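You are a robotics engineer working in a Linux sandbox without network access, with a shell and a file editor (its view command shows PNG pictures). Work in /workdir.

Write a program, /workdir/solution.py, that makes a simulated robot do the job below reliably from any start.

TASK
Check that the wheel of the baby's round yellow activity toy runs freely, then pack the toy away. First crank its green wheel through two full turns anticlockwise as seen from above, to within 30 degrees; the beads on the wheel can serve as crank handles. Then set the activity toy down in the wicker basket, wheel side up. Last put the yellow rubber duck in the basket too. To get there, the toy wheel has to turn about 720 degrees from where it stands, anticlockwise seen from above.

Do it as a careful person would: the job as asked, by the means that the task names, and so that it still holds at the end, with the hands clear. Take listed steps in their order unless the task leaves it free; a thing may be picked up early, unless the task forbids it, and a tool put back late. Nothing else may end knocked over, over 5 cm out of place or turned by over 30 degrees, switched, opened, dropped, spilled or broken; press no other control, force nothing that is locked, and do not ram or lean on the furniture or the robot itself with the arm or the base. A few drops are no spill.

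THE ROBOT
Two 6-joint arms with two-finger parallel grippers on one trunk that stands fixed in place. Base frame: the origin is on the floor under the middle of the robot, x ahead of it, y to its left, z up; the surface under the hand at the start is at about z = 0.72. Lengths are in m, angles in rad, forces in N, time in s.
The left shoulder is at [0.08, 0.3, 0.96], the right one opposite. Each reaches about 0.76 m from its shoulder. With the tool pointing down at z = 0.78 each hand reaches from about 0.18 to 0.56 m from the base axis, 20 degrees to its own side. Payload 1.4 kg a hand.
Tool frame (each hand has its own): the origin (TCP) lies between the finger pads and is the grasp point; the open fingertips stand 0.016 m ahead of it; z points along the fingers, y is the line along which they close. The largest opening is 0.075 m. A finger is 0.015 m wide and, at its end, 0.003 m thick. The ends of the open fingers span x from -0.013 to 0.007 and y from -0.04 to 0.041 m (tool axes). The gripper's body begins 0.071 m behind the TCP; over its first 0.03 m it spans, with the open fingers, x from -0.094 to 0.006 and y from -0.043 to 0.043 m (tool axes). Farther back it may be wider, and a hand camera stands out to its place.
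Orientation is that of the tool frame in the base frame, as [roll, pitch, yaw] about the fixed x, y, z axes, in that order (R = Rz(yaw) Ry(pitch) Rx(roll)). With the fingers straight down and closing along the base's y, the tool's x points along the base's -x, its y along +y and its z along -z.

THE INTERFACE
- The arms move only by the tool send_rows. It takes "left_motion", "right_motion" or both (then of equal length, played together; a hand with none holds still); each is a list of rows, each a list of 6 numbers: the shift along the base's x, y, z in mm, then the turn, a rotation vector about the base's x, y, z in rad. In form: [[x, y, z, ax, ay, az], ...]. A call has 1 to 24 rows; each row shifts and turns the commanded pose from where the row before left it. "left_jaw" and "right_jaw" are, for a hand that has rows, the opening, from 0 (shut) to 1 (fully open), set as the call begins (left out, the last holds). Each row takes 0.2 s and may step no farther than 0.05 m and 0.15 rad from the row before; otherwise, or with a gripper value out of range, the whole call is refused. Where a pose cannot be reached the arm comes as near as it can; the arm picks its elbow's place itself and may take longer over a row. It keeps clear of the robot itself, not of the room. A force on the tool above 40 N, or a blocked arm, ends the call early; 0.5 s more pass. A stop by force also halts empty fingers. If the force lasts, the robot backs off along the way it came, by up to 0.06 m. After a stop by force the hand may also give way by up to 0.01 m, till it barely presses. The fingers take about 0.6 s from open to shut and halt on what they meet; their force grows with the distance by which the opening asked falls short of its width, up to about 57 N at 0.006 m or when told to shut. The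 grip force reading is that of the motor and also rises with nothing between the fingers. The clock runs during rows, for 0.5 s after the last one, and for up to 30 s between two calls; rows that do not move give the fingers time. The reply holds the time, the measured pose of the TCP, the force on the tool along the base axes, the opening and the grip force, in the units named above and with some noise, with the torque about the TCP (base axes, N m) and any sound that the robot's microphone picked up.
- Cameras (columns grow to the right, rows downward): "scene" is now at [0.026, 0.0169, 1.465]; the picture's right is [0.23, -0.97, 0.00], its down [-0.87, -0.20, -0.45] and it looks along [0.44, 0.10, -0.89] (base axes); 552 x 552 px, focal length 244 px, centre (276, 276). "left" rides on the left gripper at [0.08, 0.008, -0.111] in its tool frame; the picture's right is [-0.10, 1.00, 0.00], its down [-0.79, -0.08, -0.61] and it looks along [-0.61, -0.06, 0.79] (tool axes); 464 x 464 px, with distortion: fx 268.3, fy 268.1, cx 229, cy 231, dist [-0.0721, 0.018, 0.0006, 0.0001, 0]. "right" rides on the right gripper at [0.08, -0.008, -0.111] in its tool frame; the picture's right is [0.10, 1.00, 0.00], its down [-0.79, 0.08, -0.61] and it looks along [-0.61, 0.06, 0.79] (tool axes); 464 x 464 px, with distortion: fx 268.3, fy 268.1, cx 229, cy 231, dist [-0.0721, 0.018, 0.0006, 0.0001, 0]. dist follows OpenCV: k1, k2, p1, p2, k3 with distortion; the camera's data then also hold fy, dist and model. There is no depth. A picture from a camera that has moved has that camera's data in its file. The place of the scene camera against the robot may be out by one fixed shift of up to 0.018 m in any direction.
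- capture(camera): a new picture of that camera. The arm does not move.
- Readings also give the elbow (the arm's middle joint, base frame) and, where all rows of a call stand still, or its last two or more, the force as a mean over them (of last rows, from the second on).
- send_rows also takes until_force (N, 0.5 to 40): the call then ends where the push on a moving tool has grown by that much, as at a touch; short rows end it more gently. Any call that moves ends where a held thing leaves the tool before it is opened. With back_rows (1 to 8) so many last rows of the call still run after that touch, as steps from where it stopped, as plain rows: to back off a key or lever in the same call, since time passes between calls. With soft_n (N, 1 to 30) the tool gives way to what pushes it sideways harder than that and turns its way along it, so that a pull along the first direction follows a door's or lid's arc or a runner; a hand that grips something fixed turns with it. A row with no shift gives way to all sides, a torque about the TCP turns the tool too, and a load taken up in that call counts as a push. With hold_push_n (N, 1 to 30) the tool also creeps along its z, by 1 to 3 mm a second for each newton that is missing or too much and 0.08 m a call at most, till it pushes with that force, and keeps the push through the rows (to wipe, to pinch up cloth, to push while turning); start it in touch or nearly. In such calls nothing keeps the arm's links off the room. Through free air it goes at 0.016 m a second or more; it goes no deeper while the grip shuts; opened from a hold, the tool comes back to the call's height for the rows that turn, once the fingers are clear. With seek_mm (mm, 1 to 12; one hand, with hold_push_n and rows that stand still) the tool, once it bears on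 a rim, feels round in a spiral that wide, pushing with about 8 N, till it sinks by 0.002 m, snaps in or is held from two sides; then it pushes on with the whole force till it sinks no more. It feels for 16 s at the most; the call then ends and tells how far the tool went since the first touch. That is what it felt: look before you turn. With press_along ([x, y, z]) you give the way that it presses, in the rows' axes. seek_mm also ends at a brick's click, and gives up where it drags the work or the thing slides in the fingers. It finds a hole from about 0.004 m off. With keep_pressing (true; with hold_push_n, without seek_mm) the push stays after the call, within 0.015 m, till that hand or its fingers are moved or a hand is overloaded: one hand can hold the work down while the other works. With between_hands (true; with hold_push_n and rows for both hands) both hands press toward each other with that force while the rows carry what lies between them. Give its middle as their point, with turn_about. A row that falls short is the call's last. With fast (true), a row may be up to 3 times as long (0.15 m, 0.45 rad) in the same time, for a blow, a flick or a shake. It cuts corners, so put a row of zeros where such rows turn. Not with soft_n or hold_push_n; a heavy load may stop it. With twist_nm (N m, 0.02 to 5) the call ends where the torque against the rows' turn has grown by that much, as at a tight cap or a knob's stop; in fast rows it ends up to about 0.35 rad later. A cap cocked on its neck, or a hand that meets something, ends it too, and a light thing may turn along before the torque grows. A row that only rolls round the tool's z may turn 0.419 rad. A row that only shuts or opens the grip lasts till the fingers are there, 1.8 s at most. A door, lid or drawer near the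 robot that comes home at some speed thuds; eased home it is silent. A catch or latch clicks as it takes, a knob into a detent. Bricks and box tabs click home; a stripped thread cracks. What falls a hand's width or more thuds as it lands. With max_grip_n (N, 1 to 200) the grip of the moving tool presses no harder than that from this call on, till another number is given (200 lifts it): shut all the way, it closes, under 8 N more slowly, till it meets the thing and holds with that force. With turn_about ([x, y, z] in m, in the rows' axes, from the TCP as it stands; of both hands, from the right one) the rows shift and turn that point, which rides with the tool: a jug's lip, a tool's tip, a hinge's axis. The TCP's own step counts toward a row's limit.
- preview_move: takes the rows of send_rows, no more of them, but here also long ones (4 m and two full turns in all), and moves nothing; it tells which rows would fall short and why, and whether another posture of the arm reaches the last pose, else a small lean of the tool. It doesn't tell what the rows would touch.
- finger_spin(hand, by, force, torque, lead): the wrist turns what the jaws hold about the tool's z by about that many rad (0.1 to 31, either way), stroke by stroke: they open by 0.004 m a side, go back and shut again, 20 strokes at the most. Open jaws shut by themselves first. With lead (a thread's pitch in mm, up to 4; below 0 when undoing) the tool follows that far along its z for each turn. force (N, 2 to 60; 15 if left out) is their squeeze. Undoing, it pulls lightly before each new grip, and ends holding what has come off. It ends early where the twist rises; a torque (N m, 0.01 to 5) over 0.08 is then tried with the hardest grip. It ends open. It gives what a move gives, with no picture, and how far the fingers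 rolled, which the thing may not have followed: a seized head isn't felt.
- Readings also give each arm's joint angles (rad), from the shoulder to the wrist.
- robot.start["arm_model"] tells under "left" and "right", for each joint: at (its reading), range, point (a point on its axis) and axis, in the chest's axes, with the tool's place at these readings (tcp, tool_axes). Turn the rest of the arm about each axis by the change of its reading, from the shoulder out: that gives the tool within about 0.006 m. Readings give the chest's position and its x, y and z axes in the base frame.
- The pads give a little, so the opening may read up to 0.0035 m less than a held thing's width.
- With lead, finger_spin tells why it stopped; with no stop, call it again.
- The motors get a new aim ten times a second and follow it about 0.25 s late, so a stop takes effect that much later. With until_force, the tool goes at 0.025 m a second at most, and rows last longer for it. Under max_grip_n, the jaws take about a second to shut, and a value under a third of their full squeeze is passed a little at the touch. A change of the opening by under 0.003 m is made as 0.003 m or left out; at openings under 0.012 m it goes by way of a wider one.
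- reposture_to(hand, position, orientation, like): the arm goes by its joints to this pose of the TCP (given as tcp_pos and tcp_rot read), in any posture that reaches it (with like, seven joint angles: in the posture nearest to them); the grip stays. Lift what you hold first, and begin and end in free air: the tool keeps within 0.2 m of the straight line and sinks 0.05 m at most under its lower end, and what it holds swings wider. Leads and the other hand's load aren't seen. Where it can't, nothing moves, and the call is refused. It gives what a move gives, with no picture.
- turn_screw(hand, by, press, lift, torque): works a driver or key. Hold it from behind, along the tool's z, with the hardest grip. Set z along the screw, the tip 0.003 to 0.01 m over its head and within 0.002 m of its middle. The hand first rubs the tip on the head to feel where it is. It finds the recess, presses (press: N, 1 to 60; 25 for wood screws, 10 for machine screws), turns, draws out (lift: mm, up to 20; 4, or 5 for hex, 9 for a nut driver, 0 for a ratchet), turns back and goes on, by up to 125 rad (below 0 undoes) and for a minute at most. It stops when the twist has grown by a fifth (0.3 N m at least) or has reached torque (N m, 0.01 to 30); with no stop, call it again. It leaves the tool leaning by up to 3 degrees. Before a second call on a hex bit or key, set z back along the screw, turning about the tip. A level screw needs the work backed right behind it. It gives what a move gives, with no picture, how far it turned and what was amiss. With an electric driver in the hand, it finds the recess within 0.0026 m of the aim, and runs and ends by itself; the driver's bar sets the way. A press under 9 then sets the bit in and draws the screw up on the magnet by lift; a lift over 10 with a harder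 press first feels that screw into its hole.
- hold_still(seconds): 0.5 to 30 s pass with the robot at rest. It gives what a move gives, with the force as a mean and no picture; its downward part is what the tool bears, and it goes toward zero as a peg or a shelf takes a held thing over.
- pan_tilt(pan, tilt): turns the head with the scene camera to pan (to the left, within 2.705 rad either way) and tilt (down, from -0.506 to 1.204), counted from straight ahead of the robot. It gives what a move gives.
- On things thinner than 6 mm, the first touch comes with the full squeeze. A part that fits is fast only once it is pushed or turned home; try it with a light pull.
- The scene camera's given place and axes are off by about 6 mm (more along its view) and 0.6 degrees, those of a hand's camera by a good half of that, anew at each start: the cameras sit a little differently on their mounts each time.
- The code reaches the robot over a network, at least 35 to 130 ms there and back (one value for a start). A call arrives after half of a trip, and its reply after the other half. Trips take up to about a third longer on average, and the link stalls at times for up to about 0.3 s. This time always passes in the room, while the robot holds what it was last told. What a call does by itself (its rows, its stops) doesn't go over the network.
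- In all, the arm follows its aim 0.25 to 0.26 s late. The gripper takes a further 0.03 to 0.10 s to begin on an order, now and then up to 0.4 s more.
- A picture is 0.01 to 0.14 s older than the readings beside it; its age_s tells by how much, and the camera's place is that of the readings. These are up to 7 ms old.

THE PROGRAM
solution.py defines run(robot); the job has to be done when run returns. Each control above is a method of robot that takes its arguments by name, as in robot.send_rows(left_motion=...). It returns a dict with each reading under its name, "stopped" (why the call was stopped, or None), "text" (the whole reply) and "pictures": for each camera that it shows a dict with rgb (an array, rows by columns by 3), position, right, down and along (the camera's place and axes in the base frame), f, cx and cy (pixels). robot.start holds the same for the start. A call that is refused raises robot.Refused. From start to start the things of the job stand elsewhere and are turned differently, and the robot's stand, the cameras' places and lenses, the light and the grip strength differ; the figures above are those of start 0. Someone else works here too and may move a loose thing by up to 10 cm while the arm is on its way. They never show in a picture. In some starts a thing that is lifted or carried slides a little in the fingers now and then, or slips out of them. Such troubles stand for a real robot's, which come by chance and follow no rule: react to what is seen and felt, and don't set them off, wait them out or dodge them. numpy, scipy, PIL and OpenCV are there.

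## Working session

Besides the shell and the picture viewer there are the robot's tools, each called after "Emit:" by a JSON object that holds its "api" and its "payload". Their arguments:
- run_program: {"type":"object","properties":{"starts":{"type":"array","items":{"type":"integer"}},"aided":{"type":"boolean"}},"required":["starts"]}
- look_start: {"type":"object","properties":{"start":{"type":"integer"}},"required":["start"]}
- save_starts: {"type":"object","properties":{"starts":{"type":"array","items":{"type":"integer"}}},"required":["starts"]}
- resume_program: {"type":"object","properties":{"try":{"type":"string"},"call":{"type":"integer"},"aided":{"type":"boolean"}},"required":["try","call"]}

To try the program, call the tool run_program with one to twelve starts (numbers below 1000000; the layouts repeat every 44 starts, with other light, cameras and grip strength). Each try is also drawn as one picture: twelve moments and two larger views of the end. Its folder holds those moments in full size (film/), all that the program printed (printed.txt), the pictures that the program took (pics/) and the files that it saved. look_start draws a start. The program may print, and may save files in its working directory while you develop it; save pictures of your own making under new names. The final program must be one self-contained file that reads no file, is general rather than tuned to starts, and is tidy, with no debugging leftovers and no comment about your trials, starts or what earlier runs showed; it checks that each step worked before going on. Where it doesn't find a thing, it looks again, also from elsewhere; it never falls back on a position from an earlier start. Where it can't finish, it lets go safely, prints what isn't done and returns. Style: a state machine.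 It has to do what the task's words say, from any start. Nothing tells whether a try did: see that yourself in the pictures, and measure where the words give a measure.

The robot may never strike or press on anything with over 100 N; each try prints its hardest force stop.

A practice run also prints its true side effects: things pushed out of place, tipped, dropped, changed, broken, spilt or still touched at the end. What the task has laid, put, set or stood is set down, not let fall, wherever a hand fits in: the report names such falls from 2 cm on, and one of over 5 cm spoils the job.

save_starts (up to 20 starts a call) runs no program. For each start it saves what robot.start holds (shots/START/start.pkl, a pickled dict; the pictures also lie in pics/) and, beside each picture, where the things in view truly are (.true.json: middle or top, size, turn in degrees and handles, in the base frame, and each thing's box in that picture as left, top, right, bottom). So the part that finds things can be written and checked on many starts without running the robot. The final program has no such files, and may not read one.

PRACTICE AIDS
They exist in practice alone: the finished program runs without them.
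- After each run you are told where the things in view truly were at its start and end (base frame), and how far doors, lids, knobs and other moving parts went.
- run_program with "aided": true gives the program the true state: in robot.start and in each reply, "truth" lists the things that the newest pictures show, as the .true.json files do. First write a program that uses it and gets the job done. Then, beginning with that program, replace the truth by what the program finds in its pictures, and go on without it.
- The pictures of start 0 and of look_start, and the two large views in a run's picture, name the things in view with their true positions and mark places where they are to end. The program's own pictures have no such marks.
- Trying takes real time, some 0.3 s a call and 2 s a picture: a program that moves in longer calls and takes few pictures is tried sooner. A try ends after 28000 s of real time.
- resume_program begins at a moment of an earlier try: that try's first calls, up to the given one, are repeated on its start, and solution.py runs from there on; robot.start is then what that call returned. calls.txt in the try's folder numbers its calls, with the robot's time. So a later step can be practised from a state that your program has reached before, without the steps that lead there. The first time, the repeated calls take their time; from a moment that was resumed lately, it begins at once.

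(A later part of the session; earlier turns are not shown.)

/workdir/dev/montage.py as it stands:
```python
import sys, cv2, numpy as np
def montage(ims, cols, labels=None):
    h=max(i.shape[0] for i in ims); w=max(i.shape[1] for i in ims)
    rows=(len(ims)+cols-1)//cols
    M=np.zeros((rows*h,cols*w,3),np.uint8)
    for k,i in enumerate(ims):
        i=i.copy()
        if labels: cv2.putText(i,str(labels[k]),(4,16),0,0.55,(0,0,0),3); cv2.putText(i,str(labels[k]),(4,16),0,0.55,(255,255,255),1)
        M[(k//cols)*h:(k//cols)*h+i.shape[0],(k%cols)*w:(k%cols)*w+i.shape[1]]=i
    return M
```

```bash
cd /workdir && cat src/60_arm.py src/70_plan.py
```

```text
# ---------------------------------------------------------------- an arm

class Arm:
    """One arm with its hand and camera.

    The hand truly points some degrees away from where the motors read it; `skew` holds that turn, in axes that
    swing with the arm. `tool` and all goals are true poses, `read` and `aim` are in the motors' terms.
    """

    def __init__(self, robot, name):
        self.robot, self.name, self.reply = robot, name, robot.start
        self.base = (np.array(robot.start["chest position"]) + robot.start["arm_model"][name]["point"][0]) * [1, 1, 0]
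        self.aim, self.skew = self.read, np.zeros(3)
        self.tool_in_camera = View(robot.start["pictures"][name]).given.inverse() * self.read
        self.mount_shifts = []
        self.load, self.in_hand = None, None
        self.view(robot.start["pictures"][name])

    @property
    def read(self):
        axes = Rotation.from_euler("xyz", self.reply[self.name + "_tcp_rot"]).as_matrix()
        return Pose(self.reply[self.name + "_tcp_pos"], axes)

    @property
    def gap(self):
        return self.reply[self.name + "_finger_gap"]

    @property
    def tool(self):
        return self.skewed(self.read, 1)

    def bearing(self, points):
        return np.arctan2(points[..., 1] - self.base[1], points[..., 0] - self.base[0])

    def skewed(self, pose, sign):
        pivot = pose.apply(ROLL_AXIS)
        return pose.turned(sign * yawed(self.bearing(pivot)) @ self.skew, pivot)

    def view(self, picture):
        if len(self.mount_shifts) < 3 and self.load is None and self.gap > 0.066:
            shift = camera_shift(View(picture), self.tool_in_camera, self.gap)
            self.mount_shifts += [] if shift is None else [shift]
        view = View(picture, np.median(self.mount_shifts or [np.zeros(3)], 0))
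        view.pose = self.tool * (view.given * self.tool_in_camera).inverse() * view.pose
        return view

    def look(self):
        return self.view(self.robot.capture(camera=self.name)["pictures"][self.name])

    def level_by(self, seen):
        """Learn the skew from a thing that is known to stand level; returns the thing's corrected pose."""
        pivot, correction = self.read.apply(ROLL_AXIS), righting(seen.R[:, 2])
        skew = self.skew + correction @ yawed(self.bearing(pivot))
        if np.linalg.norm(skew) > 0.14:
            return seen
        self.skew = skew
        return seen.turned(correction, pivot)

    def slack(self, positions, axes):
        """How far the joints stay from their limits at these tool poses (rad, or tenths of a metre of reach)."""
        pivots = positions + axes @ ROLL_AXIS - self.base
        axes = turn(-self.skew) @ yawed(-np.arctan2(pivots[..., 1], pivots[..., 0])) @ axes
        wrists = np.stack([np.hypot(pivots[..., 0], pivots[..., 1]), 0 * pivots[..., 0], pivots[..., 2]], -1)
        wrists = wrists + axes @ (WRIST - ROLL_AXIS)
        axes = yawed(-np.arctan2(wrists[..., 1], wrists[..., 0])) @ axes
        x, z = axes[..., 0], axes[..., 2]
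        side, pitch = np.arcsin(np.clip(z[..., 1], -1, 1)), np.arctan2(z[..., 0], z[..., 2]) % (2 * np.pi)
        roll = np.arctan2(x[..., 1] / np.cos(side), x[..., 0] * np.cos(pitch) - x[..., 2] * np.sin(pitch))
        out = np.hypot(wrists[..., 0], wrists[..., 1]) - SHOULDER[0] - WRIST_LINK * np.sin(pitch)
        rise = wrists[..., 2] - SHOULDER[1] - WRIST_LINK * np.cos(pitch)
        span = np.hypot(out, rise)
        bend = np.arccos(np.clip((span ** 2 - UPPER_ARM ** 2 - FOREARM ** 2) / (2 * UPPER_ARM * FOREARM), -1, 1))
        shoulder = np.arctan2(out, rise) - np.arctan2(FOREARM * np.sin(bend), UPPER_ARM + FOREARM * np.cos(bend))
        elbow = bend + FOREARM_BEND
        return np.min([10 * (UPPER_ARM + FOREARM - span), 2.06 - abs(roll), 1.2 - abs(side), 3.05 - elbow,
                       2 * (1.536 - abs(pitch - shoulder - elbow)), 2.05 - shoulder, shoulder + 1.0,
                       1.9 - abs(self.bearing(positions))], 0)

    def stance(self, pose):
        """A pose as bearing, reach, height, two leans and a roll; straight lines in these terms suit the arm."""
        bearing = self.bearing(pose.p)
        axes = yawed(-bearing) @ pose.R @ FINGERS_DOWN
        lean = -righting(axes[:, 2])
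        roll = Pose(pose.p, turn(-lean) @ axes).yaw
        return np.array([bearing, np.hypot(*(pose.p - self.base)[:2]), pose.p[2], lean[0], lean[1], roll])

    def unfold(self, stances):
        """The positions and axes of stances."""
        bearing, reach, height, lean_x, lean_y, roll = np.moveaxis(np.asarray(stances, float), -1, 0)
        positions = self.base + np.stack([reach * np.cos(bearing), reach * np.sin(bearing), height], -1)
        return positions, yawed(bearing) @ turn(np.stack([lean_x, lean_y, 0 * roll], -1)) @ yawed(roll) @ FINGERS_DOWN

    def between(self, first, last, step=0.03, swing=0.12):
        """Stances from one to another, at most a step and a swing apart."""
        change = abs(last - first)
        length = np.linalg.norm(change[:3] * [max(first[1], last[1]), 1, 1])
        angle = np.linalg.norm([change[3], change[4], abs((last - first)[[0, 5]].sum())]) + 0.5 * change[0]
        return np.linspace(first, last, int(max(length / step, angle / swing)) + 2)[1:]

    def send(self, aims, **options):
        """Step the commanded pose through these aims."""
        rows = []
        for aim in aims:
            distance, angle = self.aim.apart(aim)
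            count = int(max(distance / 0.045, angle / 0.14)) + 1
            rows += [(np.r_[1000 * (aim.p - self.aim.p), rotvec(aim.R @ self.aim.R.T)] / count).tolist()] * count
            self.aim = aim
        for start in range(0, len(rows), 24):
            self.reply = self.robot.send_rows(**{self.name + "_motion": rows[start:start + 24]}, **options)
            if self.reply["stopped"]:
                self.aim = self.read
                raise Setback(f"the {self.name} arm {self.reply['stopped']}")
        if self.load:
            self.load.pose = self.tool * self.in_hand
            if not self.holds(self.load):
                raise Setback(f"the {self.load.name} left the fingers")

    def holds(self, thing):
        return thing.widths[0] < self.gap < thing.widths[1]

    def follow(self, stances):
        self.send([self.skewed(Pose(*pose), -1) for pose in zip(*self.unfold(stances))])
        distance, angle = self.read.apart(self.aim)
        if distance > 0.035 or angle > 0.15:
            self.aim = self.read
            raise Setback(f"the {self.name} arm did not get where it was sent")

    def nudge(self, shift, swing=np.zeros(3), step=0.012):
        """Move the commanded pose in a straight line."""
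        count = int(np.linalg.norm(shift) / step) + 1
        goal = self.aim.turned(swing, self.aim.p).shifted(shift)
        self.send([self.aim.toward(goal, (k + 1) / count) for k in range(count)])

    def settle(self, goal, tolerance):
        """Go to a pose nearby, correcting for the give and the friction of the joints."""
        for attempt in range(7):
            shift, swing = goal.p - self.tool.p, rotvec(goal.R @ self.tool.R.T)
            if np.linalg.norm(shift * [0.6, 0.6, 1]) < tolerance and np.linalg.norm(swing) < 0.008 + 6 * tolerance:
                return
            if attempt and np.linalg.norm(self.aim.p + shift - self.read.p) > 0.025:
                return
            self.nudge(shift, swing)

    def relax(self):
        """Stop pushing on whatever the hand touches."""
        self.send([self.read])

    def set_jaws(self, opening, squeeze=200):
        self.send([self.aim], max_grip_n=squeeze, **{self.name + "_jaw": min(opening / FULL_OPENING, 1.0)})


# ---------------------------------------------------------------- planning

@dataclass
class Plan:
    """A grip on a thing, and what it is for: a stroke of the wheel, or a move to the basket or to a spot on the table."""
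    cost: float
    arm: Arm
    thing: Thing
    yaw: float
    tilt: float
    stroke: float = 0.0
    stopovers: tuple = None


def shortfall(value, least, ample, scale):
    """A cost that grows as a value sinks below ample, and is infinite below the least."""
    return np.where(value < least, np.inf, (np.maximum(ample - value, 0) / scale) ** 2)


def pose_costs(room, arm, thing, positions, axes):
    """What it costs to have the hand at these poses round the thing; infinite where it cannot be."""
    positions, axes = np.broadcast_arrays(positions[..., None], axes)
    positions = positions[..., 0]
    slack = np.minimum(arm.slack(positions, axes), arm.slack(positions - HOVER * axes[..., 2], axes))
    costs = shortfall(slack, 0.05, 0.3, 0.15) + (np.arccos(np.clip(-axes[..., 2, 2], -1, 1)) / 0.35) ** 2
    near = np.isfinite(costs)
    clearance = room.clearance(positions[near], axes[near], hand_balls(thing.opening), thing)
    costs[near] += shortfall(clearance, 0.004, 0.025, 0.01)
    return costs


def pick_costs(room, arm, thing):
    """By tilt and yaw: the cost of gripping the thing where it is."""
    positions, axes = thing.grips(*np.meshgrid(GRIP_YAWS, GRIP_TILTS))
    change = np.arccos(np.clip(((axes * arm.tool.R).sum((-1, -2)) - 1) / 2, -1, 1))
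    away = np.linalg.norm(arm.tool.p - thing.pinch()) > 0.15
    return pose_costs(room, arm, thing, positions, axes) + thing.awkwardness(axes) + (1.0 if away else 0.4 * change)


def spot_costs(room, arm, thing, spots):
    """By spot, tilt and yaw: the cost of holding the thing at each of these pinch points."""
    offsets, axes = thing.level_grips(*np.meshgrid(GRIP_YAWS, GRIP_TILTS))
    return pose_costs(room, arm, thing, spots[:, None, None] + offsets, axes)


def fit_costs(room, thing, spots):
    """By spot and by the turn of the hand on the way: the cost of the thing's lying there."""
    axes = yawed(thing.follows_hand * GRIP_YAWS) @ thing.level_axes()
    clearance = room.clearance(spots[:, None] - axes @ thing.pinch_point, axes, thing.balls, thing, table=False)
    return shortfall(clearance, 0.0, 0.03, 0.012) + thing.turn_cost * GRIP_YAWS ** 2


def plan_move(room, arm, thing, spots, extra):
    """The cheapest grip with which this arm can take the thing to one of the spots, each with its extra cost."""
    pick = pick_costs(room, arm, thing)
    if np.isinf(pick).all() or not len(spots):
        return Plan(np.inf, arm, thing, 0.0, 0.0)
    hold, fit = spot_costs(room, arm, thing, spots), fit_costs(room, thing, spots) + np.reshape(extra, (-1, 1))
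    half = len(GRIP_YAWS) // 2
    total = pick + np.min([(np.roll(hold, half - k, 2) + fit[:, k, None, None]).min(0) for k in range(2 * half)], 0)
    tilt, yaw = np.unravel_index(total.argmin(), total.shape)
    return Plan(total.min(), arm, thing, GRIP_YAWS[yaw], GRIP_TILTS[tilt])


def plan_stopover(room, arms, thing):
    """A move to a spot on the table from which an arm can easily take the thing on to the basket."""
    spots, extra = room.table_spots(thing)
    slots = room.basket_spots(thing)
    fit = fit_costs(room, thing, slots).min(1)
    onward = np.full(len(spots), np.inf)
    for arm in arms:
        into_basket = (spot_costs(room, arm, thing, slots).min(2) + fit[:, None]).min(0)
        if np.isfinite(into_basket).any():
            onward = np.minimum(onward, (spot_costs(room, arm, thing, spots).min(2) + into_basket).min(1))
    useful = np.isfinite(onward) & (np.linalg.norm((spots - thing.pinch())[:, :2], axis=1) > 0.03)
    stopovers = spots[useful], (extra + onward)[useful]
    plan = min((plan_move(room, arm, thing, *stopovers) for arm in arms), key=lambda plan: plan.cost)
    plan.cost, plan.stopovers = plan.cost + 3 + 5 * thing.stopovers_made, stopovers
    return plan


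def plan_packing(room, arms, thing):
    """The next move of a thing toward the basket: straight in, or by way of a stopover if that is easier."""
    plans = [plan_move(room, arm, thing, room.basket_spots(thing), 0.0) for arm in arms]
    return min(plans + [plan_stopover(room, arms, thing)], key=lambda plan: plan.cost)


def plan_stroke(room, arms, angle):
    """The grip for the next stroke of the wheel, with so much still to turn; None if no arm is well placed."""
    best, spacing, way = None, GRIP_YAWS[1] - GRIP_YAWS[0], 1 if angle > 0 else -1
    for arm in arms:
        positions, axes = room.toy.grips(*np.meshgrid(GRIP_YAWS, GRIP_TILTS[:4]))
        worst = hold = pose_costs(room, arm, room.toy, positions, axes)
        start = room.toy.awkwardness(axes) + 0.5 * (np.linalg.norm(arm.tool.p - room.toy.pinch()) > 0.15)
        for steps in range(1, int(np.ceil(min(abs(angle), 3.14) / spacing)) + 1):
            worst = np.maximum(worst, np.roll(hold, -way * steps, 1))
            stroke = min(steps * spacing, abs(angle))
            costs = worst + start + 3 * min(abs(angle), np.pi) / stroke
            if stroke >= min(abs(angle), 1.5) and costs.min() < (best.cost if best else np.inf):
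                tilt, yaw = np.unravel_index(costs.argmin(), costs.shape)
                best = Plan(costs.min(), arm, room.toy, GRIP_YAWS[yaw], GRIP_TILTS[tilt], way * stroke)
    return best


def plan_place(room, arm, spots, extra):
    """The tool pose at which the arm's load rests on the best of the spots; None if it can reach none."""
    thing = arm.load
    fit = fit_costs(room, thing, spots) + np.reshape(extra, (-1, 1))
    fit += 3 * np.linalg.norm((spots - thing.pinch())[:, :2], axis=1, keepdims=True)
    grip = arm.in_hand.inverse()
    for thing_axes in (thing.level_axes(), thing.pose.R):
        turned = yawed(GRIP_YAWS) @ thing_axes
        positions, axes = spots[:, None] + turned @ (grip.p - thing.pinch_point), turned @ grip.R
        total = fit + pose_costs(room, arm, thing, positions, axes)
        if np.isfinite(total).any():
            spot, yaw = np.unravel_index(total.argmin(), total.shape)
            return Pose(positions[spot, yaw], axes[yaw])
    return None


def stance_clearance(room, arm, stances):
    """The clearance of the hand and its load in these stances."""
    balls = hand_balls(arm.gap)
    if arm.load:
        balls = np.r_[balls, np.c_[arm.in_hand.apply(arm.load.balls[:, :3]), arm.load.balls[:, 3]]]
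    return room.clearance(*arm.unfold(stances), balls, arm.load)


def raised(room, arm, stance, height, may_draw_in=True):
    """The stance lifted to a height; where the arm is too short for that, the hand leans outward or draws in."""
    stance = np.r_[stance[:2], max(height, stance[2]), stance[3:]]
    leans, draws = np.meshgrid(np.arange(0, 0.9, 0.05), np.arange(0, 0.21 if may_draw_in else 0.01, 0.02))
    options = stance - np.multiply.outer(leans, np.eye(6)[4]) - np.multiply.outer(draws, np.eye(6)[1])
    costs = leans / 0.15 + draws / 0.05 + 200 * np.maximum(0.1 - arm.slack(*arm.unfold(options)), 0)
    costs += 300 * np.maximum(0.02 - stance_clearance(room, arm, options), 0)
    return options[np.unravel_index(costs.argmin(), costs.shape)]


def plan_route(room, arm, goal):
    """Corners (stances) of the lowest safe way to a pose: straight, or up, across and down."""
    first, last = arm.stance(arm.tool), arm.stance(goal)
    routes = [[last]] + [[raised(room, arm, first, height), raised(room, arm, last, height), last]
                         for height in np.arange(max(first[2], last[2]), 1.05, 0.025)]
    end_clearance = stance_clearance(room, arm, [first, last]) - 0.003
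    end_slack = arm.slack(*arm.unfold([first, last])).min()
    faults = []
    for corners in routes:
        stances = np.concatenate([arm.between(a, b, 0.015, 0.1) for a, b in zip([first] + corners, corners)])
        positions, axes = arm.unfold(stances)
        needed = np.full(len(stances), 0.025)
        for end, clearance in zip((arm.tool, goal), end_clearance):
            needed = np.minimum(needed, clearance + 0.4 * np.linalg.norm((positions - end.p)[:, :2], axis=1))
        faults.append(max((needed - stance_clearance(room, arm, stances)).max(),
                          (min(end_slack, 0.04) - 0.02 - arm.slack(positions, axes).min()) / 10))
        if faults[-1] <= 0:
            return corners
    if min(faults) > 0.015:
        raise Setback(f"the {arm.name} arm has no clear way")
    return routes[np.argmin(faults)]
```

```bash
cd /workdir && cat src/80_job.py
```

```text
# ---------------------------------------------------------------- the job

class Job:
    """The state machine. Each state is a method that returns the next state, or None when there is nothing left."""

    def __init__(self, robot):
        self.robot, self.room = robot, Room()
        self.toy, self.duck = self.room.toy, self.room.duck
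        self.arms = [Arm(robot, "left"), Arm(robot, "right")]
        self.scene_shift = None
        self.dial, self.turned = 0.0, None
        self.plan, self.picked_from = None, None
        self.setbacks, self.verified = 0, False

    def run(self):
        state = self.survey
        for _ in range(MAX_STEPS):
            try:
                state = state()
            except (Setback, self.robot.Refused) as trouble:
                print("Setback:", trouble)
                self.setbacks += 1
                state = self.recover if self.setbacks <= MAX_SETBACKS else self.give_up
            if state is None:
                return
        self.give_up()

    # ------------------------------------------------------------ states

    def survey(self):
        """With both arms out of the way, see from the head where everything is."""
        for arm in self.arms:
            self.park(arm)
        view = self.scene()
        if not self.note_basket(see_basket(view)):
            return self.find_basket
        if self.scene_shift is None:
            return self.calibrate
        self.note_from_afar(view)
        self.room.map_clutter(view)
        return self.decide

    def find_basket(self):
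        pan, tilt = self.robot.start["head pan, tilt"]
        for more_pan, more_tilt in ((0, -0.25), (0.6, 0), (-0.6, 0), (1.2, 0), (-1.2, 0)):
            self.robot.pan_tilt(pan=pan + more_pan, tilt=tilt + more_tilt)
            if self.note_basket(see_basket(self.scene())):
                return self.survey
        raise Setback("the basket is nowhere to be seen")

    def calibrate(self):
        """Look at the basket with a hand and with the head, to learn how far each is off."""
        arm = self.basket_arm()
        self.travel(arm, self.lookout(arm, self.room.basket.p, 0.1))
        by_head = see_basket(self.scene())
        by_hand = by_head and see_basket_near(arm.look(), by_head.pose)
        self.scene_shift = np.zeros(3)
        if by_hand:
            self.room.move_basket(arm.level_by(by_hand.pose))
            self.scene_shift = self.room.basket.p - by_head.pose.p
        return self.survey

    def decide(self):
        """Choose the next thing to do, in the order of the task."""
        room, toy = self.room, self.toy
        room.note_footprints()
        self.verified = False
        if toy.pose is None:
            return self.search
        if abs(self.left_to_turn()) > np.radians(16 if room.packed(toy) else 9):
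            self.plan = plan_stroke(room, self.arms, self.left_to_turn()) or plan_stopover(room, self.arms, toy)
        elif not self.toy_packed():
            self.plan = plan_packing(room, self.arms, toy)
        elif self.duck.pose is None:
            return self.search
        elif not room.packed(self.duck):
            self.plan = plan_packing(room, self.arms, self.duck)
        else:
            return self.verify
        if np.isinf(self.plan.cost):
            raise Setback(f"no arm can get at the {self.plan.thing.name}")
        return self.approach

    def search(self):
        """Sweep the hand cameras over the table and the basket for what is lost."""
        thing = self.toy if self.toy.pose is None else self.duck
        for arm in sorted(self.arms, key=lambda arm: arm is self.basket_arm()):
            outward_side = np.sign(arm.base[1])
            places = [arm.base + 0.37 * np.array([np.cos(bearing), outward_side * np.sin(bearing), 0])
                      for bearing in (1.2, 0.6, 0.0, -0.6, -1.1)]
            for place in [self.room.basket.p] * (arm is self.basket_arm()) + places:
                self.travel(arm, self.lookout(arm, place, 0.1))
                if self.sight(arm, thing, arm.look()):
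                    return self.decide
        raise Setback(f"the {thing.name} is nowhere to be seen")

    def approach(self):
        """Stop short of the grip and make sure that the thing is still where it was."""
        arm, thing = self.plan.arm, self.plan.thing
        self.travel(arm, thing.grip(self.plan.yaw, self.plan.tilt).backed(HOVER))
        arm.set_jaws(thing.opening)
        if self.track(arm, thing) > 0.01:
            return self.decide
        return self.grip

    def grip(self):
        """Bring the fingers round the thing under the eye of the hand camera, and close them."""
        arm, thing, plan = self.plan.arm, self.plan.thing, self.plan
        for back in (0.025, 0.006, 0, 0, 0, 0):
            arm.settle(thing.grip(plan.yaw, plan.tilt).backed(back), 0.0007 + 0.06 * back)
            if self.track(arm, thing) > 0.008:
                self.withdraw(arm)
                return self.decide
            if thing.lies_between(arm.tool, thing.grip(plan.yaw, plan.tilt)):
                break
        else:
            if arm.tool.apart(thing.grip(plan.yaw, plan.tilt))[0] > 0.004:
                raise Setback(f"the fingers did not get round the {thing.name}")
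        if thing is self.toy and self.turned is None:
            self.turned = 0.0
        arm.set_jaws(0.0, thing.squeeze)
        if not arm.holds(thing):
            raise Setback(f"the fingers missed the {thing.name}")
        return self.crank if plan.stroke else self.lift

    def crank(self):
        """Turn the wheel through one stroke, let go, and read how far it went."""
        arm, stroke = self.plan.arm, self.plan.stroke
        start, axle, centre = arm.tool, self.toy.pose.R[:, 2], self.toy.pinch()
        angles = np.linspace(0, stroke, int(abs(stroke) / 0.1) + 2)
        self.dial, self.turned = self.dial + 0.7 * stroke, self.turned + 0.7 * stroke
        arm.send([arm.skewed(start.turned(angle * axle, centre), -1) for angle in angles])
        self.let_go(arm, self.toy)
        self.track(arm, self.toy)
        return self.survey if abs(self.left_to_turn()) < np.radians(9) else self.decide

    def lift(self):
        """Raise the thing off its support and see that it has come along."""
        arm, thing = self.plan.arm, self.plan.thing
        self.picked_from = thing.pinch()
        arm.load, arm.in_hand = thing, arm.tool.inverse() * thing.pose
        arm.nudge(0.045 * UP, step=0.008)
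        self.sight_load(arm)
        return self.carry_to_table if self.plan.stopovers else self.carry_to_basket

    def carry_to_table(self):
        arm = self.plan.arm
        goal = self.place_for(arm, *self.plan.stopovers)
        self.travel(arm, goal.shifted(0.035 * UP))
        self.sight_load(arm)
        arm.load.stopovers_made += 1
        self.lower(arm, self.place_for(arm, *self.plan.stopovers))
        return self.release

    def carry_to_basket(self):
        """Hold the thing over its place in the basket, check both once more, and lower it."""
        arm, room = self.plan.arm, self.room
        for _ in range(5):
            goal = self.place_for(arm, room.basket_spots(arm.load), 0.0)
            above = raised(room, arm, arm.stance(goal), goal.p[2] + BASKET_HEIGHT + 0.025, may_draw_in=False)
            self.travel(arm, Pose(*arm.unfold(above)))
            self.sight_load(arm)
            if not self.note_basket(see_basket(self.scene())):
                raise Setback("the basket is not in view")
            revised = self.place_for(arm, room.basket_spots(arm.load), 0.0)
            if np.linalg.norm((revised.p - goal.p)[:2]) < 0.02 and goal.apart(revised)[1] < 0.2:
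                self.lower(arm, revised)
                return self.release
        raise Setback("the basket's place is unclear")

    def release(self):
        arm, thing = self.plan.arm, self.plan.arm.load
        self.let_go(arm, thing)
        self.track(arm, thing)
        return self.survey

    def verify(self):
        """Look into the basket: the toy lies level with its wheel at the goal, and the duck is there too."""
        arm, unseen = self.basket_arm(), [self.toy, self.duck]
        for target, short in ((self.room.basket.p, 0.08), (self.toy.pose.p, 0.03), (self.duck.pose.p, 0.03)):
            if unseen:
                self.travel(arm, self.lookout(arm, target, short))
                view = arm.look()
                unseen = [thing for thing in unseen if not self.sight(arm, thing, view)]
        for thing in unseen:
            thing.pose = None
        self.verified = True
        return self.survey if self.undone() else self.finish

    def finish(self):
        for arm in self.arms:
            self.park(arm)
        print(f"Done: the wheel turned {np.degrees(self.turned):.0f} degrees; the toy and the duck are in the basket.")

    def recover(self):
        """Put down what is still held, get the hands clear and look again."""
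        for arm in self.arms:
            if arm.load and arm.holds(arm.load) and self.sight(arm, arm.load, arm.look()):
                self.put_back(arm)
            elif arm.load:
                arm.load.pose, arm.load = None, None
            if arm.gap < 0.06:
                arm.relax()
                arm.set_jaws(0.068)
            if arm.tool.p[2] < TABLE_Z + 0.1:
                self.withdraw(arm)
        return self.survey

    def give_up(self):
        for step in (self.recover, lambda: [self.park(arm) for arm in self.arms]):
            try:
                step()
            except (Setback, self.robot.Refused) as trouble:
                print("Setback:", trouble)
        print("Not done:", "; ".join(self.undone()) or "the last look into the basket")

    # ------------------------------------------------------------ how things stand

    def left_to_turn(self):
        return WHEEL_GOAL - (self.turned or 0.0)

    def toy_packed(self):
        return self.room.packed(self.toy) and self.toy.pose.lean < 0.17

    def undone(self):
        faults = (("turning the wheel twice round", abs(self.left_to_turn()) > np.radians(16)),
                  ("setting the toy down in the basket", not self.toy_packed()),
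                  ("putting the duck in the basket", not self.room.packed(self.duck)))
        return [step for step, faulty in faults if faulty]

    # ------------------------------------------------------------ looking

    def scene(self):
        view = View(self.robot.capture(camera="scene")["pictures"]["scene"])
        if self.scene_shift is not None:
            view.pose = view.pose.shifted(self.scene_shift)
        return view

    def note_basket(self, seen):
        """Take in the head's sighting of the basket, unless it only confirms what is known better."""
        if seen is None or seen.quality < 0.3:
            return False
        known = self.room.basket
        if (known is None or np.linalg.norm((seen.pose.p - known.p)[:2]) > 0.006
                or abs(wrap(2 * (seen.pose.yaw - known.yaw))) > 0.06):
            self.room.move_basket(seen.pose)
        return True

    def note_from_afar(self, view):
        """Take in the head's sightings of the toy and the duck, where they are news."""
        for thing in (self.toy, self.duck):
            if self.room.packed(thing):
                continue
            if thing is self.toy:
                seen = spot_toy(view, TABLE_Z)
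            else:
                seen = see_duck(view, TABLE_Z, toy_cover(view, self.toy.pose))
            if seen and (thing.pose is None or np.linalg.norm((seen.pose.p - thing.pose.p)[:2]) > 0.025):
                thing.pose = seen.pose

    def sight(self, arm, thing, view):
        """Update a thing from a hand camera's picture; False if it does not show there."""
        held = thing is arm.load
        floor = thing.pinch()[2] - thing.pinch_height() if held else TABLE_Z + BASKET_FLOOR * self.room.packed(thing)
        if thing is self.toy:
            seen = see_toy(view, floor, thing.pose and (thing.pose, self.dial))
        else:
            lean = 0.3 if held or (thing.pose and thing.pose.lean > 0.2) else 0.03
            seen = see_duck(view, floor, toy_cover(view, self.toy.pose), thing.pose, lean)
        if seen is None:
            return False
        thing.pose = seen.pose
        if thing is self.toy:
            if self.turned is not None:
                self.turned += wrap(seen.dial - self.dial)
            self.dial = seen.dial
            if not held and seen.quality > 0.55:
                thing.pose = arm.level_by(seen.pose)
        elif not held:
            if seen.pose.lean < 0.2:
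                thing.pose = seen.pose.turned(righting(seen.pose.R[:, 2]), thing.pinch())
            thing.top_side = thing.pose.R[2]
        return True

    def track(self, arm, thing):
        """Look at a thing near the hand; returns how far it is from where it was believed to be."""
        before = arm.tool.local(thing.pinch())
        if not self.sight(arm, thing, arm.look()) and not self.sight(arm, thing, arm.look()):
            thing.pose = None
            raise Setback(f"the {thing.name} is not in view")
        return np.linalg.norm(arm.tool.local(thing.pinch()) - before)

    def sight_load(self, arm):
        """See how the load sits in the fingers now."""
        if self.sight(arm, arm.load, arm.look()):
            arm.in_hand = arm.tool.inverse() * arm.load.pose
            if np.linalg.norm(arm.in_hand.apply(arm.load.pinch_point)) > 0.04:
                raise Setback(f"the {arm.load.name} did not come along")

    # ------------------------------------------------------------ moving

    def basket_arm(self):
        return min(self.arms, key=lambda arm: np.linalg.norm(arm.base - self.room.basket.p))

    def lookout(self, arm, target, short):
        """A high pose whose camera looks down on a target from a little short of it."""
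        reach = np.clip(np.hypot(*(target - arm.base)[:2]) - short, 0.22, 0.42)
        return Pose(*arm.unfold(raised(self.room, arm, np.array([arm.bearing(target), reach, 0, 0, 0, 0]), 0.98)))

    def park(self, arm):
        rest = Pose(*arm.unfold([1.2 * np.sign(arm.base[1]), 0.27, 0.99, 0, 0, 0]))
        if arm.tool.apart(rest)[0] > 0.04:
            self.follow_route(arm, rest)

    def travel(self, arm, goal):
        for other in self.arms:
            if other is not arm:
                self.park(other)
        self.follow_route(arm, goal)

    def follow_route(self, arm, goal):
        pace = (0.02, 0.07) if arm.load else (0.035, 0.12)
        corners = plan_route(self.room, arm, goal)
        for first, last in zip([arm.stance(arm.tool)] + corners, corners):
            if abs(last - first).max() > 0.002:
                arm.follow(arm.between(first, last, *pace))

    def place_for(self, arm, spots, extra):
        goal = plan_place(self.room, arm, spots, extra)
        if goal is None:
            raise Setback(f"there is no room for the {arm.load.name} within reach")
        return goal

    def lower(self, arm, goal):
        """Lower the load until its support takes it over, which shows in the hand's ceasing to follow its aim."""
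        near = goal.shifted(0.018 * UP)
        arm.follow(arm.between(arm.stance(arm.tool), arm.stance(near), 0.012, 0.06))
        if arm.tool.p[2] > near.p[2] + 0.014:
            arm.nudge(0.05 * UP)
            raise Setback(f"the {arm.load.name} caught on something")
        arm.nudge(np.r_[(near.p - arm.tool.p)[:2], -0.003], rotvec(near.R @ arm.tool.R.T))
        trail = arm.read.p[2] - arm.aim.p[2]
        for _ in range(16):
            arm.nudge(-0.004 * UP)
            if arm.read.p[2] - arm.aim.p[2] > max(trail, 0.003) + 0.007:
                return
        raise Setback(f"nothing took the weight of the {arm.load.name}")

    def put_back(self, arm):
        """Set the load down on the table, near where it was taken from."""
        arm.in_hand = arm.tool.inverse() * arm.load.pose
        spots, extra = self.room.table_spots(arm.load)
        goal = self.place_for(arm, spots, extra + 20 * np.linalg.norm(spots - self.picked_from, axis=1))
        self.travel(arm, goal.shifted(0.035 * UP))
        self.lower(arm, goal)
        self.let_go(arm, arm.load)

    def let_go(self, arm, thing):
        arm.relax()
        arm.load = None
        arm.set_jaws(max(min(thing.opening, arm.gap + 0.02), 0.06))
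        self.withdraw(arm)

    def withdraw(self, arm):
        arm.follow(arm.between(arm.stance(arm.tool), arm.stance(arm.tool.backed(HOVER)), 0.015))


def run(robot):
    Job(robot).run()
```

```bash
cd /workdir && cat src/50_things.py dev/trace.py dev/load.py build.sh
```

```text
# ---------------------------------------------------------------- the things and the room

class Thing:
    """Something to be carried. `pose` is where it is believed to be; None while it is lost."""

    def __init__(self):
        self.pose = None
        self.top_side = UP
        self.stopovers_made = 0

    def pinch(self):
        return self.pose.apply(self.pinch_point)

    def level_axes(self):
        """Its axes as it would rest on a level surface."""
        return turn(righting(self.pose.R @ self.top_side)) @ self.pose.R

    def grip(self, yaw, tilt):
        return Pose(*self.grips(np.asarray(yaw), np.asarray(tilt)))


class Toy(Thing):
    """The activity toy; it is cranked and carried by the rim of its wheel."""
    name = "activity toy"
    middle, radius, pinch_point = np.array([0, 0, TOY_TOP / 2]), 0.092, WHEEL_CENTRE
    opening, widths, squeeze = 0.071, (0.049, 0.061), 200
    follows_hand, turn_cost = 0.82, 1.0
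    balls = np.r_[np.c_[slab_outline(10 * UP, middle, 0.071, 1e-3, 2.48, 2, 16), np.full(16, 0.0165)],
                  [[0, 0, 0.026, 0.026]]]

    def pinch_height(self):
        return WHEEL_CENTRE[2]

    @staticmethod
    def level_grips(yaws, tilts):
        """Tool offsets from the pinch point, and tool axes, that keep the fingertips just off the toy's top."""
        axes = tool_axes(yaws, tilts)
        behind = np.stack([np.cos(yaws), np.sin(yaws), 0 * yaws], -1) * np.maximum(0.008 - 0.011 * tilts, 0)[..., None]
        return -behind - 0.0032 * UP - axes @ [0.006, 0, 0.016], axes

    def grips(self, yaws, tilts):
        offsets, axes = self.level_grips(yaws, tilts)
        lean = turn(-righting(self.pose.R[:, 2]))
        return self.pinch() + offsets @ lean.T, lean @ axes

    def awkwardness(self, axes):
        """Fingers that come down beside a key are avoided."""
        closing = (axes[..., 1] @ self.pose.R)[..., :2]
        return 0.6 * np.clip((abs(closing @ unit(KEYS[:, :2]).T).max(-1) - 0.93) / 0.07, 0, 1)

    def lies_between(self, tool, grip):
        miss = tool.p - grip.p
        return np.hypot(*miss[:2]) < 0.0025 and abs(miss[2]) < 0.0011 and tool.apart(grip)[1] < 0.03


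class Duck(Thing):
    """The rubber duck; it is carried by its head."""
    name = "rubber duck"
    middle, radius, pinch_point = DUCK_MIDDLE, 0.044, DUCK_HEAD
    opening, widths, squeeze = 0.068, (0.022, 0.07), 30
    follows_hand, turn_cost = 1.0, 0.15
    balls = np.array([[*DUCK_HEAD, 0.022], [0.033, 0, 0.052, 0.011], [-0.006, 0.009, 0.025, 0.027],
                      [-0.006, -0.009, 0.025, 0.027], [-0.02, 0, 0.024, 0.024], [0.01, 0, 0.021, 0.022]])

    def pinch_height(self):
        axes = self.level_axes()
        return duck_depth(axes) + axes[2] @ (DUCK_HEAD - DUCK_MIDDLE)

    @staticmethod
    def level_grips(yaws, tilts):
        axes = tool_axes(yaws, tilts)
        return -axes @ [-0.004, 0, 0.003], axes

    def grips(self, yaws, tilts):
        offsets, axes = self.level_grips(yaws, tilts)
        return self.pinch() + offsets, axes

    def awkwardness(self, axes):
        """The jaws are best kept off the beak and the body."""
        closing = axes[..., 1] @ self.pose.R
        return 2 * closing[..., 0] ** 2 + 8 * (closing @ unit(DUCK[2, :3] - DUCK_HEAD)) ** 2

    def lies_between(self, tool, grip):
        return tool.apart(grip)[0] < 0.003


def hand_balls(opening):
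    """The hand as balls (centre in the tool's frame, radius)."""
    finger = np.array([[-0.001, 0.002, 0.010, 0.007], [-0.006, 0.003, -0.008, 0.013], [-0.004, 0.008, -0.04, 0.013],
                       [-0.032, 0.004, -0.032, 0.012], [-0.004, 0.014, -0.066, 0.013], [-0.045, 0.012, -0.062, 0.015],
                       [-0.08, 0.012, -0.068, 0.013]]) + [0, opening / 2, 0, 0]
    side = np.r_[finger, [[-0.074, 0.025, -0.088, 0.022], [-0.014, 0.025, -0.088, 0.022]]]
    spine = [[-0.044, 0, -0.13, 0.04], [-0.044, 0, -0.18, 0.045], [0.035, 0, -0.12, 0.02], [0.08, 0, -0.115, 0.028]]
    return np.r_[side, side * [1, -1, 1, 1], spine]


def box_distance(points, half):
    beyond = abs(points) - half
    return np.linalg.norm(np.maximum(beyond, 0), axis=-1) + np.minimum(beyond.max(-1), 0)


class Room:
    """What is known of the table and of what stands on it."""
    CELL, CORNER, CLUTTER_TOP = 0.01, np.array([-0.3, -1.0]), TABLE_Z + 0.07

    def __init__(self):
        self.toy, self.duck, self.basket = Toy(), Duck(), None
        self.clutter_distance = np.ones((201, 141), np.float32)
        self.proven = np.zeros((0, 2), np.float32)

    def map_clutter(self, view):
        """Note the other things on the table, known by their strong colours."""
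        vivid = cv2.morphologyEx(view.colours["vivid"] * (1 - toy_cover(view, self.toy.pose)),
                                 cv2.MORPH_OPEN, np.ones((3, 3), np.uint8))
        vivid = cv2.morphologyEx(vivid, cv2.MORPH_CLOSE, np.ones((5, 5), np.uint8))
        cells = np.stack(np.meshgrid(np.arange(141), np.arange(201)), -1) * self.CELL + self.CORNER
        taken = np.min([sample(vivid, view.project(np.insert(cells, 2, TABLE_Z + height, -1)))
                        for height in (0.02, 0.04)], 0) > 0.4
        taken &= box_distance(self.basket.local(np.insert(cells, 2, TABLE_Z, -1))[..., :2], RIM_HALF) > 0.02
        self.clutter_distance = cv2.distanceTransform(np.uint8(~taken), cv2.DIST_L2, 5) * self.CELL - 0.015

    def note_footprints(self):
        """Whatever has stood somewhere proves that the table reaches there."""
        points = [self.basket.apply(rounded_box(FOOT_HALF, FOOT_CORNER, 0.1))[:, :2]]
        points += [thing.pose.apply(thing.middle)[:2] + 0.8 * thing.radius * circle(12)
                   for thing in (self.toy, self.duck) if thing.pose]
        self.proven = cv2.convexHull(np.float32(np.concatenate([self.proven] + points)))[:, 0]

    def move_basket(self, seen):
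        """Take over a new pose of the basket; what lies in it goes along."""
        yaw = seen.yaw if self.basket is None else self.basket.yaw + wrap(2 * (seen.yaw - self.basket.yaw)) / 2
        basket = Pose([seen.p[0], seen.p[1], TABLE_Z], yawed(yaw))
        for thing in (self.toy, self.duck):
            if self.packed(thing):
                thing.pose = basket * self.basket.inverse() * thing.pose
        self.basket = basket

    def packed(self, thing):
        if thing.pose is None or self.basket is None:
            return False
        middle = self.basket.local(thing.pose.apply(thing.middle))
        return (abs(middle[:2]) < FLOOR_HALF).all() and middle[2] < BASKET_HEIGHT - 0.025

    def basket_distance(self, points):
        local = self.basket.local(points)
        rise = np.clip(local[..., 2:] / (BASKET_HEIGHT - RIM_TUBE), 0, 1)
        inner = FLOOR_HALF + rise * (RIM_HALF - 2 * RIM_TUBE - FLOOR_HALF)
        inside = -box_distance(local[..., :2], inner - 0.018) + 0.018
        outside = box_distance(local[..., :2], RIM_HALF - RIM_CORNER) - RIM_CORNER
        return self.prism_distance(np.maximum(inside, outside), local[..., 2] - BASKET_HEIGHT)

    @staticmethod
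    def prism_distance(beside, above):
        return np.hypot(np.maximum(beside, 0), np.maximum(above, 0)) + np.minimum(np.maximum(beside, above), 0)

    def clearance(self, positions, axes, balls, without=None, table=True):
        """The least distance from the balls, set at each of these poses, to anything else."""
        points = positions[..., None, :] + balls[:, :3] @ np.swapaxes(axes, -1, -2)
        clutter = sample(self.clutter_distance - 1, (points[..., :2] - self.CORNER) / self.CELL) + 1
        distances = [box_distance(points - PLATE_MIDDLE, PLATE_HALF),
                     self.prism_distance(clutter, points[..., 2] - self.CLUTTER_TOP)]
        if table:
            distances.append(points[..., 2] - TABLE_Z)
        if self.basket:
            distances.append(self.basket_distance(points))
        for thing in (self.toy, self.duck):
            if thing.pose and thing is not without:
                beside = np.linalg.norm((points - thing.pose.apply(thing.middle))[..., :2], axis=-1) - thing.radius
                top = (thing.pose.apply(thing.balls[:, :3])[:, 2] + thing.balls[:, 3]).max()
                distances.append(self.prism_distance(beside, points[..., 2] - top))
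        return (np.min(distances, 0) - balls[:, 3]).min(-1)

    def basket_spots(self, thing):
        """Pinch points for the thing on the basket's floor: the toy goes to one end, the duck wherever there is room."""
        if thing is self.toy:
            spots = np.array([[-0.05, 0], [0.05, 0]])
        else:
            spots = np.stack(np.meshgrid(np.arange(-0.13, 0.131, 0.01), np.arange(-0.06, 0.061, 0.015)), -1)
        return self.basket.apply(np.insert(spots.reshape(-1, 2), 2, BASKET_FLOOR + thing.pinch_height(), -1))

    def table_spots(self, thing):
        """Pinch points for the thing on the open table, and a cost for those near the limit of its known extent."""
        low, high = self.proven.min(0), self.proven.max(0)
        spots = np.stack(np.meshgrid(*[np.arange(a, b, 0.02) for a, b in zip(low, high)]), -1).reshape(-1, 2)
        depth = np.array([cv2.pointPolygonTest(self.proven, spot.tolist(), True) for spot in spots])
        spots = np.insert(spots, 2, TABLE_Z + thing.pinch_height(), -1)
        free = (depth > 0.03) & (box_distance(self.basket.local(spots)[:, :2], RIM_HALF) > 0.6 * thing.radius)
        free &= self.clearance(spots, np.eye(3), np.array([[0, 0, 0, 0.8 * thing.radius]]), thing, table=False) > 0
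        return spots[free], (np.maximum(0.07 - depth[free], 0) / 0.03) ** 2




# ---- development trace
import pickle, time, traceback
np.set_printoptions(precision=3, suppress=True, linewidth=200, legacy='1.25')
class Spy:
    def __init__(s, robot):
        s.r = robot; s.start = robot.start; s.Refused = robot.Refused; s.n = 0; s.t = 0; s.truth = {}; s.log = []; s.note(robot.start)
    def note(s, r):
        for t in r.get('truth', []) or []:
            if 'top' not in t: s.truth[t['name']] = t
        s.t = r.get('time_s', s.t)
    def __getattr__(s, name):
        def f(**k):
            r = getattr(s.r, name)(**k); s.n += 1; s.note(r)
            s.log.append((name, k, {a: b for a, b in r.items() if a != 'text'}))
            if r.get('stopped'): print('   STOP', r['stopped'])
            if name == 'send_rows':
                extra = [l for l in r['text'].split('\n') if not any(l.startswith(p) for p in ('time_s', 'left_', 'right_', 'chest', 'head pan', 'left joints', 'right joints', 'truth'))]
                if extra: print('   TEXT', extra)
            return r
        return f
SPY = None; VIEWS = []
def mm(v): return (np.asarray(v) * 1000).round(1)
def _state(name):
    f = getattr(Job, name)
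    def g(self):
        print(f'[{SPY.n:3d} {SPY.t:6.1f}] {name}')
        r = f(self)
        if name == 'decide' and r == self.approach:
            p = self.plan; print(f'      plan {p.arm.name} {p.thing.name} cost {p.cost:.1f} yaw {np.degrees(wrap(p.yaw - p.arm.bearing(p.thing.pinch()))):.0f} tilt {np.degrees(p.tilt):.0f} stroke {np.degrees(p.stroke):.0f} stop {bool(p.stopovers)}')
        if name in ('survey', 'calibrate'):
            print('      basket', self.room.basket and (self.room.basket.p[:2], round(np.degrees(self.room.basket.yaw), 1)), 'toy', self.toy.pose and self.toy.pose.p, 'duck', self.duck.pose and self.duck.pose.p, 'shift', self.scene_shift, [np.degrees(a.skew) for a in self.arms])
        return r
    setattr(Job, name, g)
for _n in 'survey find_basket calibrate decide search approach grip crank lift carry_to_table carry_to_basket release verify finish recover give_up'.split(): _state(_n)
_sight = Job.sight
def sight(self, arm, thing, view):
    before = thing.pose
    ok = _sight(self, arm, thing, view)
    VIEWS.append((SPY.n, thing.name, view.pose.p, view.pose.R, before and (before.p, before.R), thing is arm.load, self.toy.pose and (self.toy.pose.p, self.toy.pose.R)))
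    T = SPY.truth.get('baby activity toy' if thing is self.toy else 'rubber duck', {})
    tr = (T.get('centre'), T.get('yaw'), T.get('tilt'), SPY.truth.get('toy wheel', {}).get('now') if thing is self.toy else '') if T else ''
    if not ok: print(f'      #{SPY.n} {thing.name} NOT SEEN', tr); return ok
    miss = ''
    if self.plan and self.plan.thing is thing and thing is not arm.load: miss = 'miss %s' % mm(arm.tool.p - thing.grip(self.plan.yaw, self.plan.tilt).p)
    print(f'      #{SPY.n} {thing.name[-4:]} q {LAST[0]:.2f} at', thing.pose.apply(thing.middle), f'yaw {np.degrees(thing.pose.yaw):.0f} lean {np.degrees(thing.pose.lean):.1f}', 'in tool', mm(arm.tool.local(thing.pinch())), miss,
          f'turned {np.degrees(self.turned or 0):.1f} skew {np.degrees(arm.skew)[:2].round(1)}' if thing is self.toy else '', f'gap {arm.gap}', tr)
    return ok
Job.sight = sight
LAST = [0]
def _q(f):
    def g(*a):
        r = f(*a); LAST[0] = r.quality if r else 0; return r
    return g
see_toy, see_duck = _q(see_toy), _q(see_duck)
_sbn = see_basket_near
def see_basket_near(view, rough):
    r = _sbn(view, rough); T = SPY.truth.get('wicker basket', {})
    VIEWS.append((SPY.n, 'basket', view.pose.p, view.pose.R, (rough.p, rough.R), False, None))
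    print(f'      #{SPY.n} basket by hand', r and (r.pose.p, round(np.degrees(r.pose.yaw), 1), round(np.degrees(r.pose.lean), 1), round(r.quality, 2)), 'was', rough.p, T.get('centre'), T.get('yaw'))
    return r
_nb = Job.note_basket
def nb(self, seen):
    print('      basket by head', seen and (seen.pose.p, round(np.degrees(seen.pose.yaw), 1), round(seen.quality, 2))); return _nb(self, seen)
Job.note_basket = nb
_lower = Job.lower
def lower(self, arm, goal):
    n = SPY.n; _lower(self, arm, goal)
    print('      lowered: miss', mm(arm.tool.p - goal.p), 'trail', mm(arm.read.p - arm.aim.p), 'z', mm([r[arm.name + '_tcp_pos'][2] - goal.p[2] for _, _, r in SPY.log[n:]]), 'Fz', [r[arm.name + '_ft_force'][2] for _, _, r in SPY.log[n:]])
Job.lower = lower
def run(robot):
    global SPY
    SPY = Spy(robot); VIEWS.clear(); t0 = time.process_time()
    try: Job(SPY).run()
    except Exception: traceback.print_exc(file=__import__('sys').stdout)
    finally:
        print('calls', SPY.n, 'time', SPY.t, 'cpu %.0f' % (time.process_time() - t0))
        pickle.dump((robot.start, SPY.log, VIEWS), open('log.pkl', 'wb'))
import sys,pickle,time,json,glob,os; sys.path.insert(0,'/workdir/dev')
for f in sorted(glob.glob('/workdir/src/*.py')): exec(compile(open(f).read(),f,'exec'))
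from montage import montage
np.set_printoptions(precision=4,suppress=True,linewidth=170)
def rpose(r,h): return Pose(r[h+'_tcp_pos'],Rotation.from_euler('xyz',r[h+'_tcp_rot']).as_matrix())
def truth(i):
    return {t['name']:t for c in ['scene','left','right'] for t in json.load(open(f'/workdir/shots/{i}/pics/000_{c}.true.json'))['things'] if 'top' not in t}
def dots(view,pts,z=2,col=(255,0,255),im=None):
    if im is None: im=cv2.resize(np.clip(view.rgb[...,::-1],0,255).astype(np.uint8),None,fx=z,fy=z,interpolation=cv2.INTER_CUBIC)
    for p in pts:
        if abs(p).max()<5000: cv2.circle(im,tuple(int(v) for v in (p+.5)*z),1 if z<3 else 2,col,-1)
    return im
def runlog(d):
    return pickle.load(open(f'/workdir/runs/{d}/log.pkl','rb'))
def views(d,L=None):
    start,log,V=L or runlog(d); out=[]
    for n,name,p,R,before,held,toy in V:
        k=n-1
        while not (log[k][0]=='capture' and log[k][1]['camera']!='scene'): k-=1
        v=View(log[k][2]['pictures'][log[k][1]['camera']]); v.pose=Pose(p,R)
        out.append(dict(n=n,name=name,v=v,before=before and Pose(*before),held=held,toy=toy and Pose(*toy),truth={t['name']:t for t in log[k][2].get('truth',[]) if 'top' not in t}))
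    return out
#!/bin/bash
cd /workdir; cat src/*.py > solution.py; [ "$1" = dev ] && cat dev/trace.py >> solution.py; python3 -c "import ast;ast.parse(open('solution.py').read())"; wc -l solution.py
```

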